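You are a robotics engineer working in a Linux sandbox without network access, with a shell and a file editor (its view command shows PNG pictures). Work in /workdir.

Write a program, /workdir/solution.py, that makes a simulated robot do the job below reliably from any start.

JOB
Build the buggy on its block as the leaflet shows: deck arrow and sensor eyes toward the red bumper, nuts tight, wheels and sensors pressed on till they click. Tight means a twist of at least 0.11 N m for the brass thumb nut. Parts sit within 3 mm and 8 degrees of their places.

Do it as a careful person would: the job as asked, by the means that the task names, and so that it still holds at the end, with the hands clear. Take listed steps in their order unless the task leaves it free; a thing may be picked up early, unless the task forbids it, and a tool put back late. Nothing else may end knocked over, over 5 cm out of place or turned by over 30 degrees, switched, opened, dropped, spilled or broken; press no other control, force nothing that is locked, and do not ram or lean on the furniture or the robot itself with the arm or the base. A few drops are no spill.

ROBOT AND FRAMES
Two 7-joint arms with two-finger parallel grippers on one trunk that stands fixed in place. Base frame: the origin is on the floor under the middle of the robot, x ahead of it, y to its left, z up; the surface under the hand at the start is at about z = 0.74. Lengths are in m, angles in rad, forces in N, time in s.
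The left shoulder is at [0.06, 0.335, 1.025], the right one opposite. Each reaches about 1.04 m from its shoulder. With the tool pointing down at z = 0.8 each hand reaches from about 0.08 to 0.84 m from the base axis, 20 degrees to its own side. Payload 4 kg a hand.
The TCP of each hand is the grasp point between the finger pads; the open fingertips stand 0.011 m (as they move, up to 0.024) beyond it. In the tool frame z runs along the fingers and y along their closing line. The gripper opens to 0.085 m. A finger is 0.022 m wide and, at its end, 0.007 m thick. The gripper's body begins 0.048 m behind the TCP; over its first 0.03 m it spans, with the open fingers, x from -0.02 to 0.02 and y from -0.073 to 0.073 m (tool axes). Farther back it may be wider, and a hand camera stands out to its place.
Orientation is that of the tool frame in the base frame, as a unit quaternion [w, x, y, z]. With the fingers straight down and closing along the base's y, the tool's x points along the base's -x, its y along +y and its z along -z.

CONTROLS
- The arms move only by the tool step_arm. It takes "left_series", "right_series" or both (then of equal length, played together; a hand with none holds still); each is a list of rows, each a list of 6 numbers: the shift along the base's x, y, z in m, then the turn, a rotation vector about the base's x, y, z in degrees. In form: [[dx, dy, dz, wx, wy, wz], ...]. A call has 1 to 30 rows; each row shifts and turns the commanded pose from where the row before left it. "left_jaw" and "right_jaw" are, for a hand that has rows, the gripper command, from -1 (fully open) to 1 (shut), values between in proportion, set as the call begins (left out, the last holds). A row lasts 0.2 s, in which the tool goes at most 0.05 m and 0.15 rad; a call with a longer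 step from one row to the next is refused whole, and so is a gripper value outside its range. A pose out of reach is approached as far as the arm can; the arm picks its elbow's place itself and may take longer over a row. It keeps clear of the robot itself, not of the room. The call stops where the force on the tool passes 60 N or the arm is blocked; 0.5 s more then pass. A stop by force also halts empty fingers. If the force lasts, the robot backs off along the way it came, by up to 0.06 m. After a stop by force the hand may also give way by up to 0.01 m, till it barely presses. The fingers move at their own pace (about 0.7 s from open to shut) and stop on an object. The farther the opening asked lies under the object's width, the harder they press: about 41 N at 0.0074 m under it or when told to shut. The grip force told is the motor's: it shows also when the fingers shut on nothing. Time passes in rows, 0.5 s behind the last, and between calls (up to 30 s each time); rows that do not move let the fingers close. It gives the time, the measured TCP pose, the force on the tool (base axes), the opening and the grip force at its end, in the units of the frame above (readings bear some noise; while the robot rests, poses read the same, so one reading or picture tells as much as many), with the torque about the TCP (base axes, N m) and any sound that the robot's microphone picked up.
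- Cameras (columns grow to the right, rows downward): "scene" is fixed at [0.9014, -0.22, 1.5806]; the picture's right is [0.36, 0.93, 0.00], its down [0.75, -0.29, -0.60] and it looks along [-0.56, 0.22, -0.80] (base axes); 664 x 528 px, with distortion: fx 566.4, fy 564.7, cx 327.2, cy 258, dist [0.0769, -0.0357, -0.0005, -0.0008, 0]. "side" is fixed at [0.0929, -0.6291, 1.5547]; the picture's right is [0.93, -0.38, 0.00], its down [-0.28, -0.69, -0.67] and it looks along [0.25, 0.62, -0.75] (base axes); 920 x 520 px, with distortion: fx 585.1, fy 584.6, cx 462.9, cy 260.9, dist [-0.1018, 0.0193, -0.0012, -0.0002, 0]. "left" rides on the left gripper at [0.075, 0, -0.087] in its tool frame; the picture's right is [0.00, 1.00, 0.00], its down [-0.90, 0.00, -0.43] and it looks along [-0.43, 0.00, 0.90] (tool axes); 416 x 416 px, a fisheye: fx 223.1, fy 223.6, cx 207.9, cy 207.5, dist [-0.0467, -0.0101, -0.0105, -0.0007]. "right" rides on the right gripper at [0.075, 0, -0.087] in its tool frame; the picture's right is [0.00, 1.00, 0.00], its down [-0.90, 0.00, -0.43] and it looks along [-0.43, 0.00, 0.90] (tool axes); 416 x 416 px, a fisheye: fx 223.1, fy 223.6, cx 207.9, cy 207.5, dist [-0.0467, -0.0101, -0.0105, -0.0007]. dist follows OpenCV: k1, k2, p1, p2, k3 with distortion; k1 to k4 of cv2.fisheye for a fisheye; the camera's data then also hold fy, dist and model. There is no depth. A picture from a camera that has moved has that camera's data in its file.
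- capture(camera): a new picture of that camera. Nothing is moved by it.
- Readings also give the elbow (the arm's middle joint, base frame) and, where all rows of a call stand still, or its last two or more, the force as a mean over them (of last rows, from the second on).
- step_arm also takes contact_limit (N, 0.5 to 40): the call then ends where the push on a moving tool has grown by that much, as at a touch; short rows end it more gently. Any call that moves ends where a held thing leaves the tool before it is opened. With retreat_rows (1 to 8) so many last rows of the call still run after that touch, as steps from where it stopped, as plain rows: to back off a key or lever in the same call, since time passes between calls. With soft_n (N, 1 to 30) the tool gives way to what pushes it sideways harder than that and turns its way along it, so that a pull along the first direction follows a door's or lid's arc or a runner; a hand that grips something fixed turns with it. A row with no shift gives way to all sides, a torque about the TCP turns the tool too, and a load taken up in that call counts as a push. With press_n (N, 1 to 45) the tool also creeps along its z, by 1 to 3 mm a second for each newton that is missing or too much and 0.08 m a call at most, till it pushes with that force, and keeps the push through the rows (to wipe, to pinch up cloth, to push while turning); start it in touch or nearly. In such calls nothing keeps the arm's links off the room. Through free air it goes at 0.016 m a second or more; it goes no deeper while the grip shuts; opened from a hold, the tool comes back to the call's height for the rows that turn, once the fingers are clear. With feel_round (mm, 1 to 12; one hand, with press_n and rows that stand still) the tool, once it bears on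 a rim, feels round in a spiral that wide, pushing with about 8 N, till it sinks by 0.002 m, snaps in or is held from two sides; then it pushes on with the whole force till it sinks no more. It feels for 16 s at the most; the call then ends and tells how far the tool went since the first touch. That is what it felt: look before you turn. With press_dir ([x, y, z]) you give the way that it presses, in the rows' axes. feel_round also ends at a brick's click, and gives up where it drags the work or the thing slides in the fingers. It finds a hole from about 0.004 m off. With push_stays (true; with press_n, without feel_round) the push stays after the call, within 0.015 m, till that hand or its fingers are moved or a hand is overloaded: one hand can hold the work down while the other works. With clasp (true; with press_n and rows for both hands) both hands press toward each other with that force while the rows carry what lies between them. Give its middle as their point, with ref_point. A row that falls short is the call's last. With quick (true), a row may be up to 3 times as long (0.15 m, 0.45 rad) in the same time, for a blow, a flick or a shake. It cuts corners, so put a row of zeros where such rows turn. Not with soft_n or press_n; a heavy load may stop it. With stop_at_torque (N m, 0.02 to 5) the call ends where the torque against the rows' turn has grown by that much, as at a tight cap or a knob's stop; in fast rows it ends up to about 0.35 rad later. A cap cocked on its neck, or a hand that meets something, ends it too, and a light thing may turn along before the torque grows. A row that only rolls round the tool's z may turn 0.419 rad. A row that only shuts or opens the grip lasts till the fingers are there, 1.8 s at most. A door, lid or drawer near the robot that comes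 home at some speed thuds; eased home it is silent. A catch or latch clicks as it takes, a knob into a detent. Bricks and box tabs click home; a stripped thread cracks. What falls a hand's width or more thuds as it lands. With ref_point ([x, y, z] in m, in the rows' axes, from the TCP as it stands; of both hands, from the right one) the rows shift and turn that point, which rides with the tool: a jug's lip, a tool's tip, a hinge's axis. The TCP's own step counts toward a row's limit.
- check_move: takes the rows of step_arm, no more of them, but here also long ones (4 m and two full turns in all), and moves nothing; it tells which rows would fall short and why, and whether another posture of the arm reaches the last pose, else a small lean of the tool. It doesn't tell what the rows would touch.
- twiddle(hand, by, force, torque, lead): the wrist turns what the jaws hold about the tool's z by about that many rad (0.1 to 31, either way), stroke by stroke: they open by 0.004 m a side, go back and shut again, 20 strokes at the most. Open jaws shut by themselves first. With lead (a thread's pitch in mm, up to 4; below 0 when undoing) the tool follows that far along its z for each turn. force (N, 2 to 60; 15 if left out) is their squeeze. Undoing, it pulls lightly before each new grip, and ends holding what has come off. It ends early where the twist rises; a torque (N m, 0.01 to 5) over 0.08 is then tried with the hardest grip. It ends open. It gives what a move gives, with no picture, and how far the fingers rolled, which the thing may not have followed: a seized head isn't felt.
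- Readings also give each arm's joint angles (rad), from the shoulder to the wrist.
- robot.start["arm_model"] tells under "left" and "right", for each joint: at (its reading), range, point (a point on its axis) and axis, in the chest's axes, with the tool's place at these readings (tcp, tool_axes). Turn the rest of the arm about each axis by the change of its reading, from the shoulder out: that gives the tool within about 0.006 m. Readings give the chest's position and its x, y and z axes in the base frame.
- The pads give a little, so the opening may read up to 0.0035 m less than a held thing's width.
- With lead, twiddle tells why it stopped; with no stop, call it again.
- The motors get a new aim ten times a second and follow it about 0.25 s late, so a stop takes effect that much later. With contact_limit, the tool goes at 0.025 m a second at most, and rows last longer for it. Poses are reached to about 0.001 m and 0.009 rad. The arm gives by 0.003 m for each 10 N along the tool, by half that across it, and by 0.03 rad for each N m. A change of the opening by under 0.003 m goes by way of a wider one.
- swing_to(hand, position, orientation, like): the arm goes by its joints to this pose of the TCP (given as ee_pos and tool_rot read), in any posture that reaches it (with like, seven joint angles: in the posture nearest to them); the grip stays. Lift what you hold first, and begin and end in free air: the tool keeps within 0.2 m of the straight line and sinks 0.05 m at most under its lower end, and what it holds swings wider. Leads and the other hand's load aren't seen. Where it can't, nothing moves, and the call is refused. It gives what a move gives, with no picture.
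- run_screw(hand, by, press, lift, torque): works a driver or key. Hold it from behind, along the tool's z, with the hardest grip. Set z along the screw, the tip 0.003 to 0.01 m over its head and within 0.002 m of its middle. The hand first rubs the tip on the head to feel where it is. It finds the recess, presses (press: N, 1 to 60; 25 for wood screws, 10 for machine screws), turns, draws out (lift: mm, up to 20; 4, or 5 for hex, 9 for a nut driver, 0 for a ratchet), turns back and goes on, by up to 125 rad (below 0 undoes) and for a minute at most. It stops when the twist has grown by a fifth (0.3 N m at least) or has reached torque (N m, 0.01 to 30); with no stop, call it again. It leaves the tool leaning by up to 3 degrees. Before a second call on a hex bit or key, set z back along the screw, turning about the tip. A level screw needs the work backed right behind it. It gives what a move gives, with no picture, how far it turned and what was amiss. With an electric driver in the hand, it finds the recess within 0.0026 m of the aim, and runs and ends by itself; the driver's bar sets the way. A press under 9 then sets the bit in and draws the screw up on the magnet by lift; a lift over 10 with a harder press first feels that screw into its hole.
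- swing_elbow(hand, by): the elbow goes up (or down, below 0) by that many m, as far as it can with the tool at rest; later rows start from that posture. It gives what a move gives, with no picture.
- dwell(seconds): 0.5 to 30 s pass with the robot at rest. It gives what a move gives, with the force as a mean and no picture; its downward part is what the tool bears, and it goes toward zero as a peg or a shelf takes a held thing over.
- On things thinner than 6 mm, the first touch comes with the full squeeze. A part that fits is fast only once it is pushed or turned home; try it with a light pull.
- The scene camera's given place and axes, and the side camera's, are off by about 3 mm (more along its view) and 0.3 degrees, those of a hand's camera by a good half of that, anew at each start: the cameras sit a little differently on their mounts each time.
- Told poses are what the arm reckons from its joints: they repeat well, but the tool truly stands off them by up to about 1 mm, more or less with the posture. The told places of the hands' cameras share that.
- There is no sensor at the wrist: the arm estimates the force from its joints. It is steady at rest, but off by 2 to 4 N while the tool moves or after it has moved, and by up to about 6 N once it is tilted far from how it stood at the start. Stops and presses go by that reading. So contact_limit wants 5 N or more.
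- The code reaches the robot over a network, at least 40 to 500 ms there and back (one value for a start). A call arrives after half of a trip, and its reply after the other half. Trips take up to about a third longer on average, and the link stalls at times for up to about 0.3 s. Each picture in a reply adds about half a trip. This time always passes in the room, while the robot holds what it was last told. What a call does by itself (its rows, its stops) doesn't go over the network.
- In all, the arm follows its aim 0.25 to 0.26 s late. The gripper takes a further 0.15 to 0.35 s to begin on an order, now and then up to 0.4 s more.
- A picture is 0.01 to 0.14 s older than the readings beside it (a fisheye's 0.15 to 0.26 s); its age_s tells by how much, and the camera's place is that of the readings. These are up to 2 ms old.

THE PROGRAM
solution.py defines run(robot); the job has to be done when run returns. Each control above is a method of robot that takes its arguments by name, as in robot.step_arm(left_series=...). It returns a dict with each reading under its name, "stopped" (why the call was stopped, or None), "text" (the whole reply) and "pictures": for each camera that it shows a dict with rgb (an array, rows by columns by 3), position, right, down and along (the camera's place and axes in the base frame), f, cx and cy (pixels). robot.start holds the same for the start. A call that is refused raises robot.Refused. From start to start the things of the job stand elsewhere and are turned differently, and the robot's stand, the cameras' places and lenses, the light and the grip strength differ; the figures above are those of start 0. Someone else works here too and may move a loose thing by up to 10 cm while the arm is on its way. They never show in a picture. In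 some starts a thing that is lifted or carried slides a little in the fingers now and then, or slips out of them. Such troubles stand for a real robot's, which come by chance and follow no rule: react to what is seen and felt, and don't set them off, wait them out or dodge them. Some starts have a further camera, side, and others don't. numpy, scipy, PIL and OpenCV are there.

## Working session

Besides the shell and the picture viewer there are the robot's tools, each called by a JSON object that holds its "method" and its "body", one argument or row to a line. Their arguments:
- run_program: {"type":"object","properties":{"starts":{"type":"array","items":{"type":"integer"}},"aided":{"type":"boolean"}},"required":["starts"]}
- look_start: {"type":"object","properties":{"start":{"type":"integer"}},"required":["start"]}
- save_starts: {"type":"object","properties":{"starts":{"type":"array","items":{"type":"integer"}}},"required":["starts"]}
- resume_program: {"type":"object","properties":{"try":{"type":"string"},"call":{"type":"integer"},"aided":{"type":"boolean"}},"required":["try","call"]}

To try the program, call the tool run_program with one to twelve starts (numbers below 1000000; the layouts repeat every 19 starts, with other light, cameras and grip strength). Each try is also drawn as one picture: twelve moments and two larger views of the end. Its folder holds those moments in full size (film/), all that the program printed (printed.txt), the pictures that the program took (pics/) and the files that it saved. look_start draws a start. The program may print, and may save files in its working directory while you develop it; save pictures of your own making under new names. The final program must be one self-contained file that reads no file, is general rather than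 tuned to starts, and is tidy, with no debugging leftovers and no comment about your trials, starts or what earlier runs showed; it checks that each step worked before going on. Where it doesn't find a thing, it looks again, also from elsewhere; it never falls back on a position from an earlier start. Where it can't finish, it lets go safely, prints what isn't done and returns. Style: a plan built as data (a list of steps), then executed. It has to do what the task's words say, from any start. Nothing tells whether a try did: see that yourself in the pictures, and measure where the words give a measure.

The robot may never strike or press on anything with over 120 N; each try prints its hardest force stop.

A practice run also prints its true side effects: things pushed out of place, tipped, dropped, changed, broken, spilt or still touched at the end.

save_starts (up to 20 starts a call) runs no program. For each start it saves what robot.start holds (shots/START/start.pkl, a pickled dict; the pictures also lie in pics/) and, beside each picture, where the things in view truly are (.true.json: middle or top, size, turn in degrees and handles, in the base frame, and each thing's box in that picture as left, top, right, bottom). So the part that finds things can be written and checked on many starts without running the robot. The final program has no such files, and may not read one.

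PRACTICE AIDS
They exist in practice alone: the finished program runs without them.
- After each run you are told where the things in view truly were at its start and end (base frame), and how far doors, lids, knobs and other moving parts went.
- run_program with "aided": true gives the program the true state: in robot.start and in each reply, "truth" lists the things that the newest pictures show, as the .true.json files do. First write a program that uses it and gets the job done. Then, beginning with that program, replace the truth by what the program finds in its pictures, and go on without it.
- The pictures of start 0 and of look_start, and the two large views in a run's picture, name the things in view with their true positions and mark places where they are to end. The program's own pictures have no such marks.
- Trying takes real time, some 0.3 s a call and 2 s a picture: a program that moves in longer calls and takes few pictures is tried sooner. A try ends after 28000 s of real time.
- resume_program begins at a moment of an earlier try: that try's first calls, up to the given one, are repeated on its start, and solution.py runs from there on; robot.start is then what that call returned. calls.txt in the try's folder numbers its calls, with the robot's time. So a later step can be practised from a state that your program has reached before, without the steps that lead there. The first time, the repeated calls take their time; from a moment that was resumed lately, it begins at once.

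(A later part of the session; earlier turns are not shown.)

View /workdir/v/a.png

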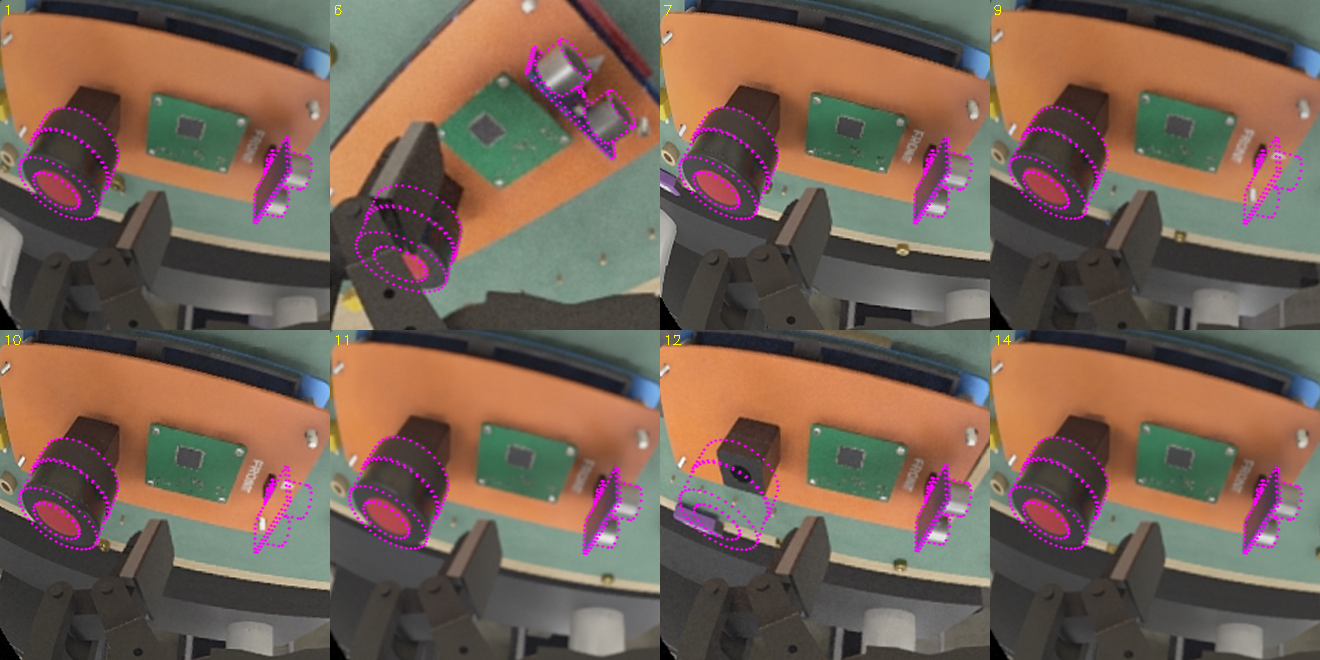

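```bash
cd /workdir && ls && wc -l src/* && cat t_main.py && cat src/60_builder.py
```

```text
b1.pkl
b1.py
b2.py
bench2.pkl
bench4.pkl
bench5.pkl
build.sh
bundle.py
c1.py
c2.py
c3.py
c4.py
c5.py
c6.py
c7.py
c8.py
c9.py
cal.pkl
d1.py
d2.py
d3.py
dev.py
devbuild.sh
e1.py
e10.py
e11.py
e12.py
e13.py
e14.py
e15.py
e2.py
e3.py
e4.py
e5.py
e6.py
e7.py
e8.py
e9.py
ed.py
ex2.py
ex_base.py
f1.py
f2.py
f3.py
f4.py
f5.py
fake.py
g1.py
h1.py
h10.py
h11.py
h12.py
h2.py
h3.py
h4.py
h5.py
h6.py
h7.py
h8.py
h9.py
h9a.txt
h9b.txt
k1.py
k2.py
k3.py
k3a.txt
k4.py
k5.py
lib0.py
mat5.pkl
old
pics
resume.py
runs
shots
show.sh
sol.py
solution.py
src
start0
t_dev.py
t_main.py
t_state.py
t_survey.py
t_time.py
v
   234 src/00_geometry.py
   215 src/10_models.py
   269 src/20_vision.py
   195 src/30_hand.py
   292 src/40_bench.py
    42 src/45_steps.py
   207 src/50_planning.py
   529 src/60_builder.py
  1983 total
TRIES = 3
ORDER = [0, 6, 7, 8, 9, 11, 26, 27]
def main(B):
    first = [PLAN[i] for i in ORDER]
    B.plan = first + [s for s in PLAN if s not in first]
    class Stop(Exception): pass
    def guard(s, st):
        if st not in first: raise Stop
        if st.kind == 'sonar':
            for nut in START_NUTS: s.bench.mounted[nut] = Part(KINDS['nut'], nut.seat)
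    for action in {st.action for st in PLAN}: wrap(Builder, action, None, guard)
    try:
        while B.to_do:
            B.build()
            if B.to_do:
                step = B.to_do[0]; print('SKIP', step.title); B.done.add(step); B.failures.clear()
                try: B.recover()
                except Trouble as e: print(e)
    except Stop:
        B.look_at(B.bench.seat(PLAN[26])[:3, 3], 3); B.look_at(B.bench.seat(PLAN[27])[:3, 3], 2)
    B.stand_back()
# ---------------------------------------------------------------- getting about and finding things

PARKING = {"left": pose((0.42, 0.42, 1.06), tool_rotation(180)), "right": pose((0.42, -0.54, 1.06), tool_rotation(180))}


class Scout:
    """Moves the hands through free air, and looks with them."""

    def __init__(self, robot, plan):
        self.hands = [Hand(robot, name) for name in ("right", "left")]
        self.plan, self.done = plan, set()
        self.bench = None
        self.surveys = 0
        self.lost_near = None   # where to look first for a part that got lost

    @property
    def to_do(self):
        return [step for step in self.plan if step not in self.done]

    def missing(self, name):
        return max(0, sum(step.kind == name for step in self.to_do) - sum(part.kind.name == name for part in self.bench.loose))

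    def other(self, hand):
        return self.hands[hand is self.hands[0]]

    def other_solids(self, hand):
        other = self.other(hand)
        return [] if other.parked else placed(other.solids(), other.tool)

    def travel(self, hand, goal, opening=None, rest=0):
        goals = clear_way(self.bench, hand, goal, opening or hand.opening, self.other_solids(hand)) if self.bench else [goal]
        if not hand.can_follow(*goals):
            hand.refused.append(goal)
            raise Trouble(f"the {hand.name} arm can't get there")
        if not hand.move(*[(goal, FAST) for goal in goals], opening=opening, rest=rest):
            hand.refused.append(goal)
            raise Trouble(f"the {hand.name} arm didn't get there: {hand.reading['stopped'] or 'it fell short'}")

    def park(self, hand):
        if not hand.parked:
            goal = PARKING[hand.name]
            arrived = hand.move((shifted(hand.aim, Z * max(0, 0.96 - hand.aim[2, 3])), FAST), (goal, FAST))
            if not arrived or np.abs(hand.joints - ELBOW_UP).max() > 0.8:
                hand.unfold(goal)
            hand.parked = True

    def look(self, hand):
        return hand.look(self.other_solids(hand))

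    def looks(self, hand, goals):
        """Views from those of the poses that the hand gets to."""
        views = []
        for goal in goals:
            self.park(self.other(hand))
            try:
                self.travel(hand, goal, FULL_OPENING, rest=2)
            except Trouble:
                continue
            views.append(self.look(hand))
        return views

    def look_at(self, point, count, back=0.05, hands=None):
        return self.looks(*plan_looks(self.bench, hands or self.hands, point, count, back))

    def find_bench(self):
        """Finds the chassis, and learns from it how each camera sits."""
        views, chassis = [], None
        for hand, y in zip(self.hands * 2, (-0.07, 0.1, -0.3, 0.3)):
            views += self.looks(hand, [pose((0.48, y, 1.06), tool_rotation(180))])
            chassis = find_chassis(views) if views else None
            if chassis is not None:
                break
        else:
            raise Trouble("the chassis is nowhere to be seen")
        self.bench, views, offsets = Bench(chassis), [], []
        for hand in self.hands:
            offsets.append(difference(self.calibrate(hand), chassis))
            views += self.survey(hand)
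        self.bench = Bench(nudged(chassis, np.mean(offsets, 0) * [1, 1, 0.5, 0, 0, 1]))
        self.bench.find_leaflet(views)
        return views

    def calibrate(self, hand):
        """Looks at the chassis from all round; sets the camera's mount and colour balance, and gives the chassis."""
        chassis, frames = self.bench.chassis, []
        rotations = [tool_rotation(yaw - 30 * hand.side, (lean, 0, 0)) for yaw, lean in ((80, 0), (130, 25), (180, 0), (230, -25), (280, 0))]
        views = self.looks(hand, [pose(chassis[:3, 3] - rotation @ [0.055, 0, 0.085], rotation) for rotation in rotations])
        if len(views) < 3:
            raise Trouble(f"the {hand.name} hand doesn't get round the chassis")
        balances = [balance for balance in (view.mat_balance() for view in views) if balance is not None]
        if balances:
            hand.balance = np.median(balances, 0)
        for view in views:
            view.balance = hand.balance
            start = slide([view], CHASSIS, "blue", chassis, 8, 2)[0]
            frames.append(fit([view], CHASSIS, "blue", start, (4, 4, 4, 0.5, 0.5, 2), 6).frame)
        chassis, hand.mount = fit_mount(views, frames)
        return chassis

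    def survey(self, hand):
        """Views of a hand's half of the bench; each survey takes them from other places."""
        middle, round_ = self.bench.mat[:3, 3], self.surveys // 2 % 3
        self.surveys += 1
        near, far = np.array([-0.09, 0.12]) + (0, -0.05, 0.04)[round_]
        rows = np.array([0.06, 0.25, 0.42]) + (0, -0.04, 0.07)[round_]
        spots = zip((near, far, far, near, near, far), np.repeat(rows, 2))
        rotation = tool_rotation(180 - (90, 0, 45)[round_] * hand.side)
        return self.looks(hand, [pose((max(middle[0] + x, 0.35), middle[1] + hand.side * y, 0.93), rotation) for x, y in spots])

    def collect(self, views):
        """Notes the missing parts that the views show; what isn't plain from them gets a closer look."""
        bench, missing, doubtful = self.bench, self.missing, []
        for kind in (KINDS[name] for name in SEARCH_ORDER if missing(name)):
            for frame, rating in bench.candidates(kind, views, missing(kind.name))[:missing(kind.name) + 3]:
                DEBUG(kind.name, frame, rating)
                sure = not kind.mark or kind.is_round and sureness(kind, frame, nearest_views(views, frame[:3, 3], 3)) > 20
                if missing(kind.name) and rating > PLAIN and kind.lies_flat(frame) and sure:
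                    bench.add(kind, frame)
                else:
                    doubtful.append((rating, kind, carry(frame, kind.middle)))
        for _, kind, point in sorted(doubtful, key=lambda entry: -entry[0]):
            if missing(kind.name) and not bench.is_taken(point):
                known = bench.solids()
                close = [view.behind(known) for view in self.look_at(point, 3)]
                frame, rating = bench.scrutinise(kind, point, close) if close else (None, 0)
                DEBUG("close " + kind.name, frame, rating)
                if rating > FOUND:
                    bench.add(kind, frame)

    def find(self, name):
        """Sees to it that a part of a kind is known: it looks round where one got lost, then all over the bench."""
        def none():
            return not any(part.kind.name == name for part in self.bench.loose)

        point, self.lost_near = self.lost_near, None
        if point is not None and any(map(self.missing, KINDS)):
            self.collect(self.look_at(np.r_[point[:2], self.bench.mat[2, 3]], 3, 0.15))
        if none():
            self.collect([view for hand in self.hands for view in self.survey(hand)])
        if none():
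            raise Trouble(f"no {name} is to be seen")


# ---------------------------------------------------------------- handling parts

# Where to try, one after the other, if a part doesn't go into its seat: all round, or mainly higher for a wheel,
# which hangs low if it has slid in the fingers.
PECKS = [radius * MM * turn(Z, 720 * k / count)[:, 0] for radius, count in ((0, 1), (0.9, 5), (1.8, 9)) for k in range(count)]
WHEEL_PECKS = [np.array([0, y, z]) * MM for y, z in ((0, 0), (0, 1.4), (1.3, 0), (-1.3, 0), (0, -1.4), (0, 2.8), (1.3, 2), (-1.3, 2), (0, 4.2))]


class Handler(Scout):
    """Picks parts up, and lays them down or puts them into their seats."""

    origin = None       # where the part in the hand lay, if it can go back there
    doubted = None      # where a part last didn't show from above; if a search finds it there again, that counts

    def pick(self, transfer):
        hand, part, grip, bench = transfer.hand, transfer.part, transfer.grip, self.bench
        kind, planned = part.kind, part.frame
        self.travel(hand, backed(transfer.pick, HOVER), grip.width + 2 * transfer.margin, rest=2)
        bench.loose.remove(part)
        views = [self.look(hand).behind(bench.solids())]
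        starts = planned, slide_part(kind, views, planned, 6, 1)[0]
        frame, rating = best_of(refit(kind, start, views, LYING, 4) for start in starts)
        frame = kind.alike(frame, planned)
        DEBUG("hover " + kind.name, frame, rating)
        if rating < THERE or not within(frame, planned, 4, 10):
            doubted, self.doubted, frame = self.doubted, planned, planned
            if doubted is None or distance(doubted, planned) > 4 * MM:
                raise Lost(f"the {kind.name} isn't where it was", part.middle)
        tool = frame @ inverse(planned) @ transfer.pick
        hand.move((backed(tool, 30 * MM), SLOW))
        blocked = hand.touch(tool, 4 * MM, 8)
        if not blocked:
            hand.set_opening(0)
        if blocked or not -5 * MM < hand.opening - grip.width < 2 * MM:
            hand.refused.append(tool)
            hand.set_opening(grip.width + 2 * transfer.margin)
            hand.move((backed(tool, HOVER), SLOW))
            raise Lost(f"the fingers didn't get hold of the {kind.name}", part.middle)
        meant = inverse(grip.tool)
        off = difference(kind.alike(inverse(hand.tool) @ frame, meant), meant)
        hand.load, hand.load_width = Part(kind, nudged(meant, off * [1, 0, 1, 0, 1, 0])), hand.opening
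        self.origin = frame if kind.lies_flat(frame) and bench.ground(part.middle) < bench.chassis[2, 3] - 5 * MM else None
        hand.shift(20 * MM * Z, SLOW)

    def let_go(self, hand):
        hand.load = None
        hand.set_opening(hand.opening + 2 * MM + 2 * RELEASE)
        hand.move((backed(hand.aim, HOVER), SLOW), rest=2)

    def set_down(self, hand, tool, trusted=True):
        """Lays the load down. If it topples, or the hold on it isn't trusted, it is to be looked for there."""
        self.travel(hand, shifted(tool, 20 * MM * Z), rest=1)
        hand.touch(shifted(tool, -3 * MM * Z), limit=5)
        kind, frame = hand.load.kind, shifted(hand.tool, Z * (tool[2, 3] - hand.tool[2, 3])) @ hand.load.frame
        if trusted and kind.lies_flat(frame):
            self.bench.add(kind, frame)
        else:
            self.lost_near = carry(frame, kind.middle)
        self.let_go(hand)

    def to_seat(self, step, without=None):
        """The planner of transfers to a step's seat. A wheel is for the hand on its side; a nut is gripped straight."""
        seat, entry = self.bench.seat(step), self.bench.way(step) * (step.depth + 10) * MM
        hands = [hand for hand in self.hands if step.kind != "wheel" or hand.side * (seat - self.bench.chassis)[1, 3] > 0]
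        grips = [grip for grip in KINDS[step.kind].grips if step.kind != "nut" or np.allclose(grip.tool[:2, 2:], 0)]
        return partial(plan_transfer, self.bench, hands, grips, [seat], entry, without)

    def verified(self, plan):
        """The transfer that a plan gives, planned anew while the robot says that the arm can't follow it."""
        for _ in range(10):
            transfer = plan()
            if transfer is None:
                break
            hand, pick, place = transfer.hand, transfer.pick, transfer.place
            self.park(self.other(hand))
            there = clear_way(self.bench, hand, backed(pick, HOVER), FULL_OPENING, []) + [pick]
            onward = [shifted(end, 0.06 * Z) for end in (pick, place)] + [place]
            if not hand.can_follow(*there):
                hand.refused.append(pick)
            elif not hand.can_follow(*there, *onward):
                hand.refused.append(place)
            else:
                return transfer
        return None

    def move_aside(self, part, step=None):
        """Lays a part on a free spot, as far along its way to a step's seat as one move gets it; tells whether it did."""
        kind, wanted = part.kind, self.bench.seat(step) if step else part.frame
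        planners = [self.to_seat(step, part)] if step else []

        def remoteness(rest):
            return round(kind.slant(rest, wanted[:3, :3]) / 30), kind.slant(rest, part.frame[:3, :3])

        for rest in sorted(kind.rests + kind.topples, key=remoteness):
            goals = resting_frames(self.bench, part, rest)
            if step and kind.lies_flat(pose(rotation=rest)):
                goals = next(filter(None, (handiest(kind, goals, planner) for planner in planners)), [])
            if goals:
                planners.append(partial(plan_transfer, self.bench, self.hands, kind.grips, goals, -20 * MM * Z, part))
                transfer = self.verified(partial(planners[-1], part, HARD))
                if transfer:
                    self.pick(transfer)
                    self.set_down(transfer.hand, transfer.place)
                    return True
        return False

    def choose(self, step, without=None, askew=False):
        """The easiest transfer to a step's seat, as a rule of a part that lies flat."""
        kind, seat, best = KINDS[step.kind], self.bench.seat(step), None

        def effort(part):
            off = difference(kind.alike(seat, part.frame), part.frame)
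            return np.linalg.norm(off[:3]) + np.linalg.norm(off[3:]) / 5

        for part in sorted((part for part in self.bench.loose if part.kind is kind and part is not without), key=effort):
            if (askew or kind.lies_flat(part.frame)) and not (best and best.cost < 5):
                best = self.to_seat(step, without)(part, best.cost if best else HARD) or best
        return best

    def make_ready(self, step):
        """Moves what is in the way, or lays the part down better, till there is a transfer for a step."""
        bench, kind, seat = self.bench, KINDS[step.kind], self.bench.seat(step)
        path = np.vstack([carry(shifted(seat, -bench.way(step) * back * MM), kind.skin) for back in (0, step.depth + 16)])
        for moves in range(6):
            self.find(step.kind)
            nuisances = [part for part in bench.loose if min(solid.gap(path).min() for solid in part.solids) < 3 * MM]
            transfer = None if nuisances else self.verified(partial(self.choose, step))
            if transfer and (transfer.cost < EASY or moves):
                return transfer
            own = [part for part in bench.loose if part.kind is kind]
            places = np.array([seat[:3, 3]] + [part.middle for part in own])
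            if not (nuisances or transfer) and any(kind.lies_flat(part.frame) for part in own):
                nuisances = [part for part in bench.loose if np.linalg.norm(places - part.middle, axis=1).min() < 0.08 and self.choose(step, part)]
            if not (any(self.move_aside(part) for part in nuisances) or any(self.move_aside(part, step) for part in own)):
                break
        transfer = self.verified(partial(self.choose, step, askew=True))
        if transfer is None:
            raise Trouble(f"no hand can bring a {kind.name} to its place")
        return transfer

    def take_aim(self, hand):
        """Looks at the buggy past the load."""
        if not self.bench.track([self.look(hand).behind(placed(hand.load.solids, hand.tool))]):
            raise Trouble("the buggy isn't where it was")

    def home(self, hand, step):
        """The pose of the tool that has its load in its seat."""
        return hand.load.kind.alike(self.bench.seat(step), hand.tool @ hand.load.frame) @ inverse(hand.load.frame)

    def shortfall(self, hand, step):
        """By how many mm the load is short of its seat."""
        return (self.home(hand, step) - hand.tool)[:3, 3] @ self.bench.way(step) / MM

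    def insert(self, hand, step, is_in, pecks=PECKS):
        """Feels for the seat till is_in is content, given the shortfall."""
        way, start = self.bench.way(step), hand.aim
        for offsets in (pecks[:1], pecks):
            self.take_aim(hand)
            home = self.home(hand, step)
            hand.move((shifted(home, -way * (step.depth + 7) * MM), 5 * MM))
            for offset in offsets:
                goal = shifted(home, offset)
                hand.move((shifted(goal, -way * (step.depth + 3) * MM), 5 * MM))
                hand.touch(shifted(goal, 2 * MM * way))
                if is_in(self.shortfall(hand, step)):
                    return
                hand.shift(-way * max(3, step.depth + 1 - self.shortfall(hand, step)) * MM, 5 * MM)
            hand.move((start, SLOW), rest=2)
        raise Trouble(f"the {step.title} doesn't go into its place")

    @contextmanager
    def holding_down(self, worker, step):
        """The other hand presses the buggy onto its block for the while."""
        hand = self.other(worker)
        tool = plan_hold(self.bench, hand, worker, [self.home(worker, step), worker.aim])
        self.travel(hand, backed(tool, HOVER), 0)
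        try:
            hand.move((shifted(tool, 2 * MM * Z), SLOW))
            if hand.touch(shifted(tool, -8 * MM * Z)) and hand.tool[2, 3] > tool[2, 3] + 1.5 * MM:
                hand.refused.append(tool)
                raise Trouble("the holding hand met something on the deck")
            touched = hand.tool
            hand.play([STILL] * 10, press_n=HOLDING_FORCE, press_dir=[0, 0, -1], push_stays=True)
            if hand.tool[2, 3] < touched[2, 3] - 3.5 * MM:
                hand.refused.append(tool)
                raise Trouble("the buggy gives way under the holding hand")
            yield
        finally:
            hand.move((shifted(tool, 5 * MM * Z), 3 * MM), (backed(tool, HOVER), SLOW))
            self.park(hand)


# ---------------------------------------------------------------- the steps

TRIES = 8
HOLDING_FORCE = 35
CLICK_FORCES = (12, 22)
PITCH, FREE_TURNS, STROKE = 0.7, 5.3, 270   # the studs' thread in mm, the turns that a nut runs freely, a stroke in degrees
NUT_TORQUE = 0.18


class Builder(Handler):
    """Works through the plan, and goes back to a step that turns out not to be done."""

    def __init__(self, robot, plan):
        super().__init__(robot, plan)
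        self.refusal, self.failures = robot.Refused, Counter()

    def build(self):
        while self.to_do and max(self.failures.values(), default=0) < TRIES:
            step = self.to_do[0]
            try:
                if self.failures[step] and self.bench:
                    self.recover()
                getattr(self, step.action)(step)
            except (Trouble, self.refusal) as trouble:
                print(f"{step.title}: {trouble}")
                self.failures[step] += 1
                if isinstance(trouble, Lost):
                    self.lost_near = trouble.point
            else:
                self.done.add(step)
                for hand in self.hands:
                    hand.refused.clear()

    def recover(self):
        """Frees the hands, and makes sure of the buggy."""
        for hand in self.hands:
            if hand.load:
                self.set_down(hand, plan_set_down(self.bench, hand, self.origin), trusted=False)
        if not self.bench.track(self.look_at(self.bench.chassis[:3, 3], 1, 0.12)):
            raise Trouble("the buggy isn't to be seen")

    def stand_back(self):
        for hand in self.hands:
            try:
                if hand.load:
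                    self.set_down(hand, plan_set_down(self.bench, hand, self.origin))
            except (Trouble, self.refusal):
                if hand.load:
                    hand.touch(shifted(hand.aim, -0.3 * Z), 5 * MM)
                    self.let_go(hand)
            self.park(hand)

    def fetch(self, step):
        """Brings a part to just before its seat, and gives the hand that holds it."""
        transfer = self.make_ready(step)
        if step.kind == "deck":     # it will hide the buggy from the hand that carries it
            self.bench.track(self.look_at(self.bench.chassis[:3, 3], 2, 0.09, [transfer.hand]))
        self.pick(transfer)
        self.travel(transfer.hand, shifted(transfer.place, -self.bench.way(step) * (step.depth + 14) * MM), rest=2)
        return transfer.hand

    def is_seated(self, step, views=()):
        """Whether a step's part is in its seat; if the views don't show that, closer ones decide."""
        bench, part = self.bench, Part(KINDS[step.kind], step.seat)
        bench.mounted.setdefault(step, part)
        frame = bench.in_place(step, views) if views and bench.track(views) else None
        if frame is None:
            views = self.look_at(bench.seat(step)[:3, 3], 3)
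            frame = bench.in_place(step, views) if bench.track(views) else None
        if frame is None:
            del bench.mounted[step]
            self.done -= {other for other in self.plan if step in (other, other.on)}
        elif step.kind in ("motor", "deck"):
            bench.mounted[step].frame = pose((*frame[:2, 3], step.seat[2, 3]), step.seat[:3, :3])
        return frame is not None

    def confirm(self, step, views=()):
        if not self.is_seated(step, views):
            raise Lost(f"the {step.title} isn't in its place", self.bench.seat(step)[:3, 3])

    def landed_in_seat(self, step):
        """Whether a part that got lost near its seat is in it."""
        near = self.lost_near is not None and np.linalg.norm(self.lost_near - self.bench.seat(step)[:3, 3]) < 0.06
        return near and self.is_seated(step)

    # the actions of the plan

    def prepare(self, _):
        self.bench = None
        self.collect(self.find_bench())
        if any(map(self.missing, KINDS)):
            self.collect([view for hand in self.hands for view in self.survey(hand)])

    def lay(self, step):
        if not self.landed_in_seat(step):
            hand = self.fetch(step)
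            self.insert(hand, step, lambda short: short < max(4.3, step.depth / 3))
            self.let_go(hand)
            self.confirm(step, [self.look(hand)])

    def screw_on(self, step):
        """Sets a nut on its stud and spins it down, with a light grip, to just short of the deck."""
        if self.landed_in_seat(step):
            return
        hand = self.fetch(step)
        self.insert(hand, step, lambda short: step.depth - 3 < short < step.depth + 2, PECKS[:1])
        width, place = hand.opening, self.home(hand, step)[:3, 3] + step.depth * MM * Z
        hand.load, turned = None, max(STROKE / 2 + hand.posture(hand.aim)[2], 20)
        hand.roll(turned)
        while turned < 360 * FREE_TURNS and hand.opening > width - 1.6 * MM:
            stroke = min(STROKE, 360 * FREE_TURNS - turned + 1)
            hand.roll(-stroke, width + 7 * MM, place - Z * MM * PITCH * (turned / 360 + 1))
            turned += stroke if hand.roll(stroke, width - 2 * MM) else 360 * FREE_TURNS
        self.let_go(hand)
        self.confirm(step, [self.look(hand)])

    def tighten(self, step):
        def over_nut(rotation):
            return pose(self.bench.seat(step.on)[:3, 3] + Z * (fingertip(16 * MM) - 2 * MM), rotation)

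        hand, tool = easiest(self.hands, [over_nut(tool_rotation(yaw)) for yaw in range(0, 360, 30)])
        if distance(hand.aim, backed(tool, HOVER)) > 8 * MM:
            self.park(self.other(hand))
            self.travel(hand, backed(tool, HOVER), 24 * MM, rest=2)
            self.bench.track([self.look(hand)])
        tool, tight = over_nut(tool_rotation(yaw_and_lean(hand.aim[:3, :3])[0])), False
        hand.move((backed(tool, 20 * MM), SLOW))
        for _ in range(0 if hand.touch(tool, 4 * MM, 8) else 4):
            reply = hand.call("twiddle", hand=hand.name, by=15, force=15, torque=NUT_TORQUE, lead=PITCH)
            hand.aim, tight = hand.tool, "rose to the torque" in str(reply["stopped"])
            if reply["stopped"]:
                break
        hand.move((backed(hand.aim, HOVER), SLOW), rest=2)
        self.confirm(step.on, [self.look(hand)])
        if not tight:
            raise Trouble("the twist didn't rise as far as it should")

    def click(self, step):
        if step.kind == "wheel" and not within(self.bench.chassis, self.bench.mat @ BLOCK, 6, 3):
            self.centre(step)
        hand = self.fetch(step)
        way = self.bench.way(step)

        def press_home(short):
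            for force in CLICK_FORCES:
                if not hand.clicked and -2 < short < step.depth - 2.5:
                    hand.touch(shifted(hand.aim, way * (max(short, 0) + 1 + force / 4) * MM), MM, force)
                    short = self.shortfall(hand, step)
            return hand.clicked

        with self.holding_down(hand, step) if step.kind == "wheel" else nullcontext():
            hand.clicked = False
            self.insert(hand, step, press_home, WHEEL_PECKS if step.kind == "wheel" else PECKS)
            if self.shortfall(hand, step) > 0.7:
                hand.touch(shifted(self.home(hand, step), 1.5 * MM * way), MM, 8)
            hand.move((hand.tool, CREEP))
            self.let_go(hand)
            view = self.look(hand)
        self.confirm(step, [view])

    def centre(self, _):
        """Slides the buggy back to the middle of its block, by the deck's post."""
        bench, deck = self.bench, KINDS["deck"]
        middle = bench.mat @ BLOCK
        if not within(bench.chassis, middle, 1.5, 1):
            hand, tool = easiest(self.hands, [bench.seat(LAY_DECK) @ grip.tool for grip in deck.grips if abs(grip.tool[1, 1] * grip.tool[2, 2]) > 0.99])
            grip = inverse(bench.chassis) @ tool
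            self.park(self.other(hand))
            self.travel(hand, backed(tool, HOVER), 38 * MM, rest=2)
            bench.track([self.look(hand)])
            hand.move((backed(bench.chassis @ grip, 30 * MM), SLOW))
            if not hand.touch(bench.chassis @ grip, 4 * MM, 8):
                hand.set_opening(0)
                hand.move((middle @ grip, MM), rest=2, contact_limit=15)
                bench.chassis = middle
            self.let_go(hand)
            if not (bench.track([self.look(hand)]) and within(bench.chassis, middle, 2, 1.5)):
                raise Trouble("the buggy still stands askew")

    def check(self, step):
        views = self.look_at(self.bench.chassis[:3, 3], 3, 0.1)
        for earlier in step.covers:
            self.confirm(earlier, views)


def run(robot):
    builder = Builder(robot, PLAN)
    try:
        builder.build()
    finally:
        builder.stand_back()
        print("Not done: " + ", ".join(step.title for step in builder.to_do) if builder.to_do else "The buggy is built.")
```

```bash
cd /workdir && cat src/40_bench.py src/45_steps.py
```

```text
# ---------------------------------------------------------------- what lies where

TABLE_HEIGHT = 0.74
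# How far a fit may move a part from its guess: in mm along x, y and z, and in degrees about them.
LYING, LEANING, FREE = (3, 3, 0.05, 0.05, 0.05, 8), (3, 3, 0.5, 2, 2, 8), (4, 4, 4, 12, 12, 12)
# The ratings from which a part is worth a closer look, counts as seen from afar and from close by, and is where expected.
LIKELY, PLAIN, FOUND, THERE = 0.17, 0.62, 0.38, 0.27
SEARCH_MARGIN = 0.2           # how far beyond the mat parts are sought
ALIKE = [NEUTRAL, ("bright", "white", "steel"), ("blue", "navy"), ("yellow", "brass", "wood"), ("red", "pink")]


@dataclass(eq=False)
class Part:
    kind: Kind
    frame: np.ndarray

    @property
    def solids(self):
        return placed(self.kind.solids, self.frame)

    @property
    def middle(self):
        return carry(self.frame, self.kind.middle)


def nearest_views(views, point, count):
    """The views that show a point best: from near, and not at the rim of the picture."""
    def poorness(view):
        return np.linalg.norm(point - view.eye) * (1 + ramp(angle_between(point - view.eye, view.frame[:3, 2]), 38, 52))

    return sorted((view for view in views if view.shows(point[None])[0]), key=poorness)[:count]


def level_grid(low, high, step, height):
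    xs, ys = np.meshgrid(np.arange(low[0], high[0], step), np.arange(low[1], high[1], step), indexing="ij")
    return np.stack([xs, ys, np.full(xs.shape, height)], -1)


def evidence(views, colours, points, known=()):
    """How much each point of a grid has these colours, over the views in which nothing known accounts for that."""
    flat = points.reshape(-1, 3)
    alike = set(colours).union(*(group for group in ALIKE if set(group) & set(colours)))
    misleading = [solid.grown(3 * MM) for solid in known if solid.colour in alike]
    total, weights = np.zeros(len(flat)), np.full(len(flat), 1 / 0.45 ** 3)
    for view in views:
        ranges = np.linalg.norm(flat - view.eye, axis=1)
        seen = np.flatnonzero(ranges < 2 * (view.eye[2] - flat[:, 2]))
        seen = seen[view.behind(known).shows(flat[seen])]
        seen = seen[first_hit(misleading, view.eye, unit(flat[seen] - view.eye))[1] < 0]
        total[seen] += sample(view.likeness(colours), view.project(points)).ravel()[seen] / ranges[seen] ** 3
        weights[seen] += 1 / ranges[seen] ** 3
    return (total / weights).reshape(points.shape[:2]).astype(np.float32)


def best_of(pairs):
    return max(pairs, key=lambda pair: pair[1])


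def slide_part(kind, views, *search):
    return best_of(slide(views, solids, colours, *search) for solids, colours in kind.looks)


def refit(kind, frame, views, spread, reach):
    """Fits a part near a frame, and rates the fit by its edges and its colours from 0 to about 1."""
    def rated(solids, colours):
        result = fit(views, solids, colours, frame, spread, reach)
        suits = cover(views, solids, colours, result.frame) if result.support else 0
        return result.frame, np.sqrt(max(suits, 0) * result.support / 0.7)

    return best_of(rated(*look) for look in kind.looks)


def sureness(kind, frame, views):
    """How much more the views speak for a part's mark being where this frame has it than where its flipped twin does."""
    return marking(views, kind.solids, kind.mark, frame) - marking(views, kind.solids, kind.mark, frame @ kind.flip)


def right_way_round(kind, frame, views):
    return frame @ kind.flip if frame is not None and kind.mark and sureness(kind, frame, views) < -2 else frame


def find_chassis(views):
    """The frame of the chassis, with x toward its red bumper; None if the views don't show it."""
    points = level_grid((0.15, -0.6), (0.85, 0.6), 5 * MM, TABLE_HEIGHT + 35 * MM)
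    blue = cv2.GaussianBlur(evidence(views, ("blue",), points), (0, 0), 7)
    point = points[np.unravel_index(blue.argmax(), blue.shape)]
    views, plate = nearest_views(views, point, 2), CHASSIS[:1]
    rough, _ = best_of(slide(views, plate, "blue", pose(point, turn(Z, yaw)), 42, 6) for yaw in range(0, 180, 5))
    rough = slide(views, plate, "blue", rough, 6, 2)[0]
    ends = [fit(views, CHASSIS, "blue", rough @ pose(rotation=turn(Z, yaw)), (5, 5, 0.05, 0.05, 0.05, 3), 2).frame
            for yaw in (0, 180)]
    best = max(ends, key=lambda frame: cover(views, CHASSIS[1:2], ("red",), frame))
    return best if cover(views, CHASSIS, ("blue",), best) > 0.55 and cover(views, CHASSIS[1:2], ("red",), best) > 0.05 else None


class Bench:
    """The mat, the leaflet, the buggy so far and the loose parts."""

    def __init__(self, chassis):
        self.chassis = chassis
        self.mat = chassis @ inverse(BLOCK)
        self.leaflet = []
        self.mounted = {}       # for each step its part, with its frame in that of the chassis
        self.loose = []

    @property
    def table_height(self):
        return self.mat[2, 3] - 8 * MM

    def floors(self):
        return placed(MAT, self.mat) + [Solid(pose((0.5, 0, self.table_height - 0.05)), np.array([1, 1, 0.05]), False)]

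    def mat_rim(self):
        points = carry(self.mat, MAT[0].edges(Z, 3 * MM)[0])
        return points[points[:, 2] > self.mat[2, 3] - 0.1 * MM] - MM * Z

    def buggy(self, without=None):
        """Its solids in the frame of the chassis."""
        return CHASSIS + [solid for part in self.mounted.values() if part is not without for solid in part.solids]

    def solids(self, *without):
        loose = [solid for part in self.loose if part not in without for solid in part.solids]
        return placed(HOLDERS, self.mat) + self.leaflet + placed(self.buggy(*without[:1]), self.chassis) + loose

    def seat(self, step):
        """Where a step's part belongs, given how the part that carries it sits."""
        if step.on is None:
            return self.chassis @ step.seat
        return self.chassis @ self.mounted[step.on].frame @ inverse(step.on.seat) @ step.seat

    def way(self, step):
        return self.chassis[:3, :3] @ step.way

    def ground(self, points):
        """The height of the mat, the table, the deck's rails or the buggy under each point."""
        plates = [solid for solid in self.buggy() if not solid.is_round]
        eye, flat = np.array([0.5, 0, 100.0]), points.reshape(-1, 3)
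        rays = unit(flat - eye)
        depth = first_hit(placed(plates, self.chassis) + placed(RAILS, self.mat) + self.floors(), eye, rays)[0]
        return (eye[2] + depth * rays[:, 2]).reshape(points.shape[:-1])

    def lying(self, kind, point, rotation):
        """The frame of a part that lies flat, turned like this, on what is under it at the point."""
        frame = pose(point - rotation @ kind.middle, rotation)
        skin = carry(frame, kind.skin)
        return shifted(frame, Z * (self.ground(point + 0.6 * (skin[::7] - point)).max() - skin[:, 2].min()))

    def bridging(self, kind, point, rotation):
        """Its frames, one for each near edge of the mat, if it has tipped over that edge onto the table."""
        frames, local = [], carry(inverse(self.mat), point)
        for axis in (0, 1):
            if -0.3 * kind.size < abs(local[axis]) - MAT[0].half[axis] < kind.size:
                edge, options = np.cross(Z, self.mat[:3, axis] * np.sign(local[axis])), []
                for tilt in range(6, 37, 3):
                    frame = pose(point - turn(edge, tilt) @ rotation @ kind.middle, turn(edge, tilt) @ rotation)
                    skin = carry(frame, kind.skin)
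                    options.append(shifted(frame, Z * (self.ground(skin) - skin[:, 2]).max()))
                frames.append(min(options, key=lambda frame: carry(frame, kind.middle)[2]))
        return frames

    def sightings(self, kind, views, known):
        """Spots with the colour of a kind and about its size, the likeliest first."""
        step, reach = max(2 * MM, kind.size / 12), np.abs(self.mat[:3, :3]) @ MAT[0].half + SEARCH_MARGIN
        eyes = np.array([view.eye for view in views])
        points = level_grid(np.maximum(eyes.min(0) - 0.25, self.mat[:3, 3] - reach),
                            np.minimum(eyes.max(0) + 0.25, self.mat[:3, 3] + reach), step, self.table_height)
        points[..., 2] = self.ground(points)
        table = evidence(views, ("wood", "green", "blue", "orange"), points)
        on_table, spots = ramp(cv2.GaussianBlur(table, (0, 0), 1.5 * kind.size / step), 0.15, 0.3), []
        for colour, height in kind.clues:
            found = evidence(views, (colour,), points + height * MM * Z, known)
            inner, outer = (cv2.GaussianBlur(found, (0, 0), share * kind.size / step) for share in (0.4, 1.0))
            merit = (inner - outer) * on_table
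            peaks = (merit == cv2.dilate(merit, np.ones((7, 7)))) & (merit > 0.05)
            spots += zip(merit[peaks], points[peaks] + min(0.4 * kind.size, 25 * MM) * Z)
        spots = [point for _, point in sorted(spots, key=lambda spot: -spot[0])]
        return [point for i, point in enumerate(spots) if all(np.linalg.norm(point - better) > 0.6 * kind.size for better in spots[:i])]

    def identify(self, kind, point, views):
        """The frame in which a part best explains what the views show near a point, and its rating."""
        best, step = (None, 0.0), max(1.5, kind.size / MM / 10)
        for rank, rest in enumerate(kind.rests):
            on_end = kind.is_round and abs(rest[2, 2]) > 0.999
            yaws = [0] if on_end else range(0, 360 if len(kind.turns) in (1, len(ROUND)) else 180, 15)
            guesses = [self.lying(kind, point, self.mat[:3, :3] @ turn(Z, yaw) @ rest) for yaw in yaws]
            slid = [slide_part(kind, views, guess, 6 * step, step) for guess in guesses]
            for guess, _ in sorted(slid, key=lambda pair: -pair[1])[:2]:
                middle, rotation = carry(guess, kind.middle), guess[:3, :3]
                poses = [(self.lying(kind, middle, rotation), LYING, 0)]
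                poses += [(frame, LEANING, 0.04) for frame in self.bridging(kind, middle, rotation)]
                for frame, spread, doubt in poses:
                    frame = slide_part(kind, views, frame, 3 * step, step)[0]
                    frame, rating = refit(kind, frame, views, spread, 4)
                    best = best_of([best, (frame, rating - doubt - 0.08 * (rank >= kind.usual))])
            if best[1] > 0.7 and rank + 1 >= kind.usual:
                break
        return right_way_round(kind, best[0], views), best[1]

    def scrutinise(self, kind, point, views):
        """Like identify, but for close views from several sides, which also tell of a part that lies askew."""
        frame, rating = self.identify(kind, point, views)
        if frame is None:
            return frame, rating
        best, middle = (frame, rating + 0.06), carry(frame, kind.middle)
        for tilt, axis in [(0, X)] + [(tilt, axis) for tilt in (25, -25, 45, -45) for axis in frame[:3, :3].T if abs(axis[2]) < 0.8]:
            if tilt and best[1] > 0.75:
                break
            start = pose(middle, turn(axis, tilt)) @ shifted(frame, -middle)
            for plane in ((X, Y), (X, Z), (Y, Z)):
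                start = slide_part(kind, views, start, 8, 2, plane)[0]
            best = best_of([best, refit(kind, start, views, FREE, 8)])
        return right_way_round(kind, best[0], views), best[1]

    def add(self, kind, frame):
        """Notes a loose part; a round one is taken to be spun so that its y lies level."""
        if kind.is_round:
            axis = frame[:3, 2] * (-1 if len(kind.turns) > len(ROUND) and frame[2, 2] < 0 else 1)
            level = unit(np.cross(Z, axis) if abs(axis[2]) < 0.99 else np.cross(axis, self.mat[:3, 0]))
            frame = pose(frame[:3, 3], np.stack([np.cross(level, axis), level, axis], 1))
        self.loose.append(Part(kind, frame))

    def is_taken(self, point):
        """Whether a known loose part is there."""
        return any(solid.gap(point[None])[0] < 2 * MM for part in self.loose for solid in part.solids)

    def candidates(self, kind, views, count):
        """Frames with their ratings, the best first, in which the views may show so many more parts of a kind."""
        known, found = self.solids(), []
        hidden = [view.behind(known) for view in views]
        for point in self.sightings(kind, views, known)[:count + 8]:
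            close = nearest_views(hidden, point + 3 * MM * Z, 3)
            if close and all(np.linalg.norm(point - carry(frame, kind.middle)) > kind.size for frame, rating in found if rating > 0.4):
                found.append(self.identify(kind, point, close))
            if sum(rating > PLAIN for _, rating in found) >= count:
                break
        return sorted((pair for pair in found if pair[1] > LIKELY), key=lambda pair: -pair[1])

    def track(self, views):
        """Updates where the buggy stands, and tells whether the views agree with that."""
        loose = [solid for part in self.loose for solid in part.solids]
        views, buggy, colours = [view.behind(loose) for view in views], self.buggy(), ("blue", "orange")
        result = fit(views, buggy, colours, self.chassis, (2, 2, 0.05, 0.05, 0.05, 1.5), 4)
        if result.count < 100:
            return True
        if result.support < 0.3:
            start, _ = best_of(slide(views, buggy, colours, self.chassis @ pose(rotation=turn(Z, yaw)), 30, 3) for yaw in range(-12, 13, 2))
            result = max(result, fit(views, buggy, colours, start, (3, 3, 0.05, 0.05, 0.05, 2), 8), key=lambda option: option.support)
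        DEBUG("track", result.support, result.count)
        if result.support > 0.2:
            self.chassis = pose((*result.frame[:2, 3], self.chassis[2, 3]), turn(Z, yaw_of(result.frame)))
        return result.support > 0.2

    def in_place(self, step, views):
        """The frame of a step's part on the chassis if the views show it in its seat, or else None."""
        kind, seat, others = KINDS[step.kind], self.seat(step), self.solids(self.mounted.get(step))
        views = [view.behind(others) for view in views]
        frame, rating = refit(kind, seat, views, (1.5, 1.5, 0.7, 1, 1, 1.5), 4)
        frame = kind.alike(frame, seat)
        DEBUG("in place? " + step.title, difference(frame, seat), rating)
        if rating > THERE and within(frame, seat, *((3, 8) if step.action != "lay" else (2.2, 1.5 if step.kind == "deck" else 5))):
            return inverse(self.chassis) @ frame
        return None

    def free_spots(self, part):
        """Level spots with room for a part and the fingers: the nearest, and the roomiest on each side of the buggy."""
        size = part.kind.size
        points = level_grid((0.32, -0.5), (0.6, 0.42), 0.015, self.mat[2, 3] + 4 * MM).reshape(-1, 3)
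        room = np.min([solid.gap(points) for solid in self.solids(part)], axis=0) - size
        on_mat, on_buggy = carry(inverse(self.mat), points), carry(inverse(self.chassis), points)
        past_rim = (np.abs(on_mat) - MAT[0].half)[:, :2].max(1)
        level = (np.abs(past_rim) > size + 4 * MM) & (past_rim < size + 0.05) & (on_mat[:, 1] > size - MAT[0].half[1])
        usable = level & (room > 20 * MM) & (np.abs(on_buggy[:, :2]) > np.array([0.12, 0.11]) + size).any(1)
        way = np.linalg.norm(points - part.middle, axis=1)
        cramp = np.linalg.norm(points[:, :2] - [0.45, -0.05], axis=1) / 6 - np.minimum(room, 0.08)
        choices = [(usable, way), (usable & (on_buggy[:, 0] > 0), cramp), (usable & (on_buggy[:, 0] < 0), cramp)]
        return points[sorted({np.where(some, cost, np.inf).argmin() for some, cost in choices if some.any()})]

    def find_leaflet(self, views):
        """Looks for the leaflet beyond the mat; its pictures of parts would mislead, and the hands must miss it."""
        start = self.mat[:3, 3] + [0.26, 0, -8 * MM]
        rough, _ = best_of(slide(views, LEAFLET, "white", pose(start, turn(Z, yaw)), 300, 20) for yaw in range(-24, 25, 8))
        close, merit = best_of(slide(views, LEAFLET, "white", rough @ pose(rotation=turn(Z, yaw)), 30, 6) for yaw in (-3, 0, 3))
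        if merit > 0.4:
            frame = fit(views, LEAFLET, "white", close, (10, 10, 0.5, 0.1, 0.1, 3), 8).frame
            self.leaflet = placed(LEAFLET + LEAFLET_STAND, frame)
        return merit


def DEBUG(*a):
    pass


# ---------------------------------------------------------------- the plan

@dataclass(eq=False)
class Step:
    action: str                 # the method of the builder that does it
    title: str
    kind: str = None
    seat: np.ndarray = None     # where the part belongs, in the frame of the chassis
    depth: float = 0            # how many mm it goes from first meeting its seat till it is home
    way: tuple = (0, 0, -1)     # the way that it goes there
    on: "Step" = None           # the step that brought the part which it sits on, or works on
    covers: list = field(default_factory=list)


CORNERS = [(a, b, f"{end} {side}") for a, end in zip(SIDES, ("front", "rear")) for b, side in zip(SIDES, ("left", "right"))]

LAY_BATTERY = Step("lay", "battery", "battery", pose_mm(0, 0, 9.5), 6)
LAY_MOTORS = [Step("lay", f"{name} motor", "motor", pose_mm(40.45 * a, 40.5 * b, 11, np.diag([a, b, a * b])), 6)
              for a, b, name in CORNERS]
LAY_SPACERS = [Step("lay", f"{name} spacer", "spacer", pose_mm(86 * a, 36 * b, 11.5), 31.5) for a, b, name in CORNERS]
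LAY_DECK = Step("lay", "deck", "deck", pose_mm(0, 0, 27), 8.5)
START_NUTS = [Step("screw_on", f"{name} nut", "nut", pose_mm(86 * a, 36 * b, 32), 4.5) for a, b, name in CORNERS]
CLICK_WHEELS = [Step("click", f"{name} wheel", "wheel", pose_mm(61.55 * a, 68.5 * b, 11, turn(X, 90 * b)), 9.5, (0, -b, 0), motor)
                for (a, b, name), motor in zip(CORNERS, LAY_MOTORS)]
CLICK_SENSORS = [Step("click", "sonar", "sonar", pose_mm(78.3, 0, 34.8), 6.5, on=LAY_DECK),
                 Step("click", "scanner", "scanner", pose_mm(-18, 0, 53), 9, on=LAY_DECK)]

PLAN = [
    Step("prepare", "finding the kit"),
    LAY_BATTERY, *LAY_MOTORS, *LAY_SPACERS,
    Step("check", "check before the deck goes on", covers=[LAY_BATTERY, *LAY_MOTORS, *LAY_SPACERS]),
    LAY_DECK,
    *[step for nut in START_NUTS for step in (nut, Step("tighten", f"tightening the {nut.title}", on=nut))],
    Step("centre", "setting the buggy straight for its wheels"),
    *CLICK_WHEELS,
    Step("centre", "setting the buggy straight on its block"),
    *CLICK_SENSORS,
    Step("check", "last check", covers=[*START_NUTS, *CLICK_WHEELS, *CLICK_SENSORS]),
]
SEARCH_ORDER = ("deck", "motor", "battery", "wheel", "scanner", "sonar", "nut", "spacer")
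```

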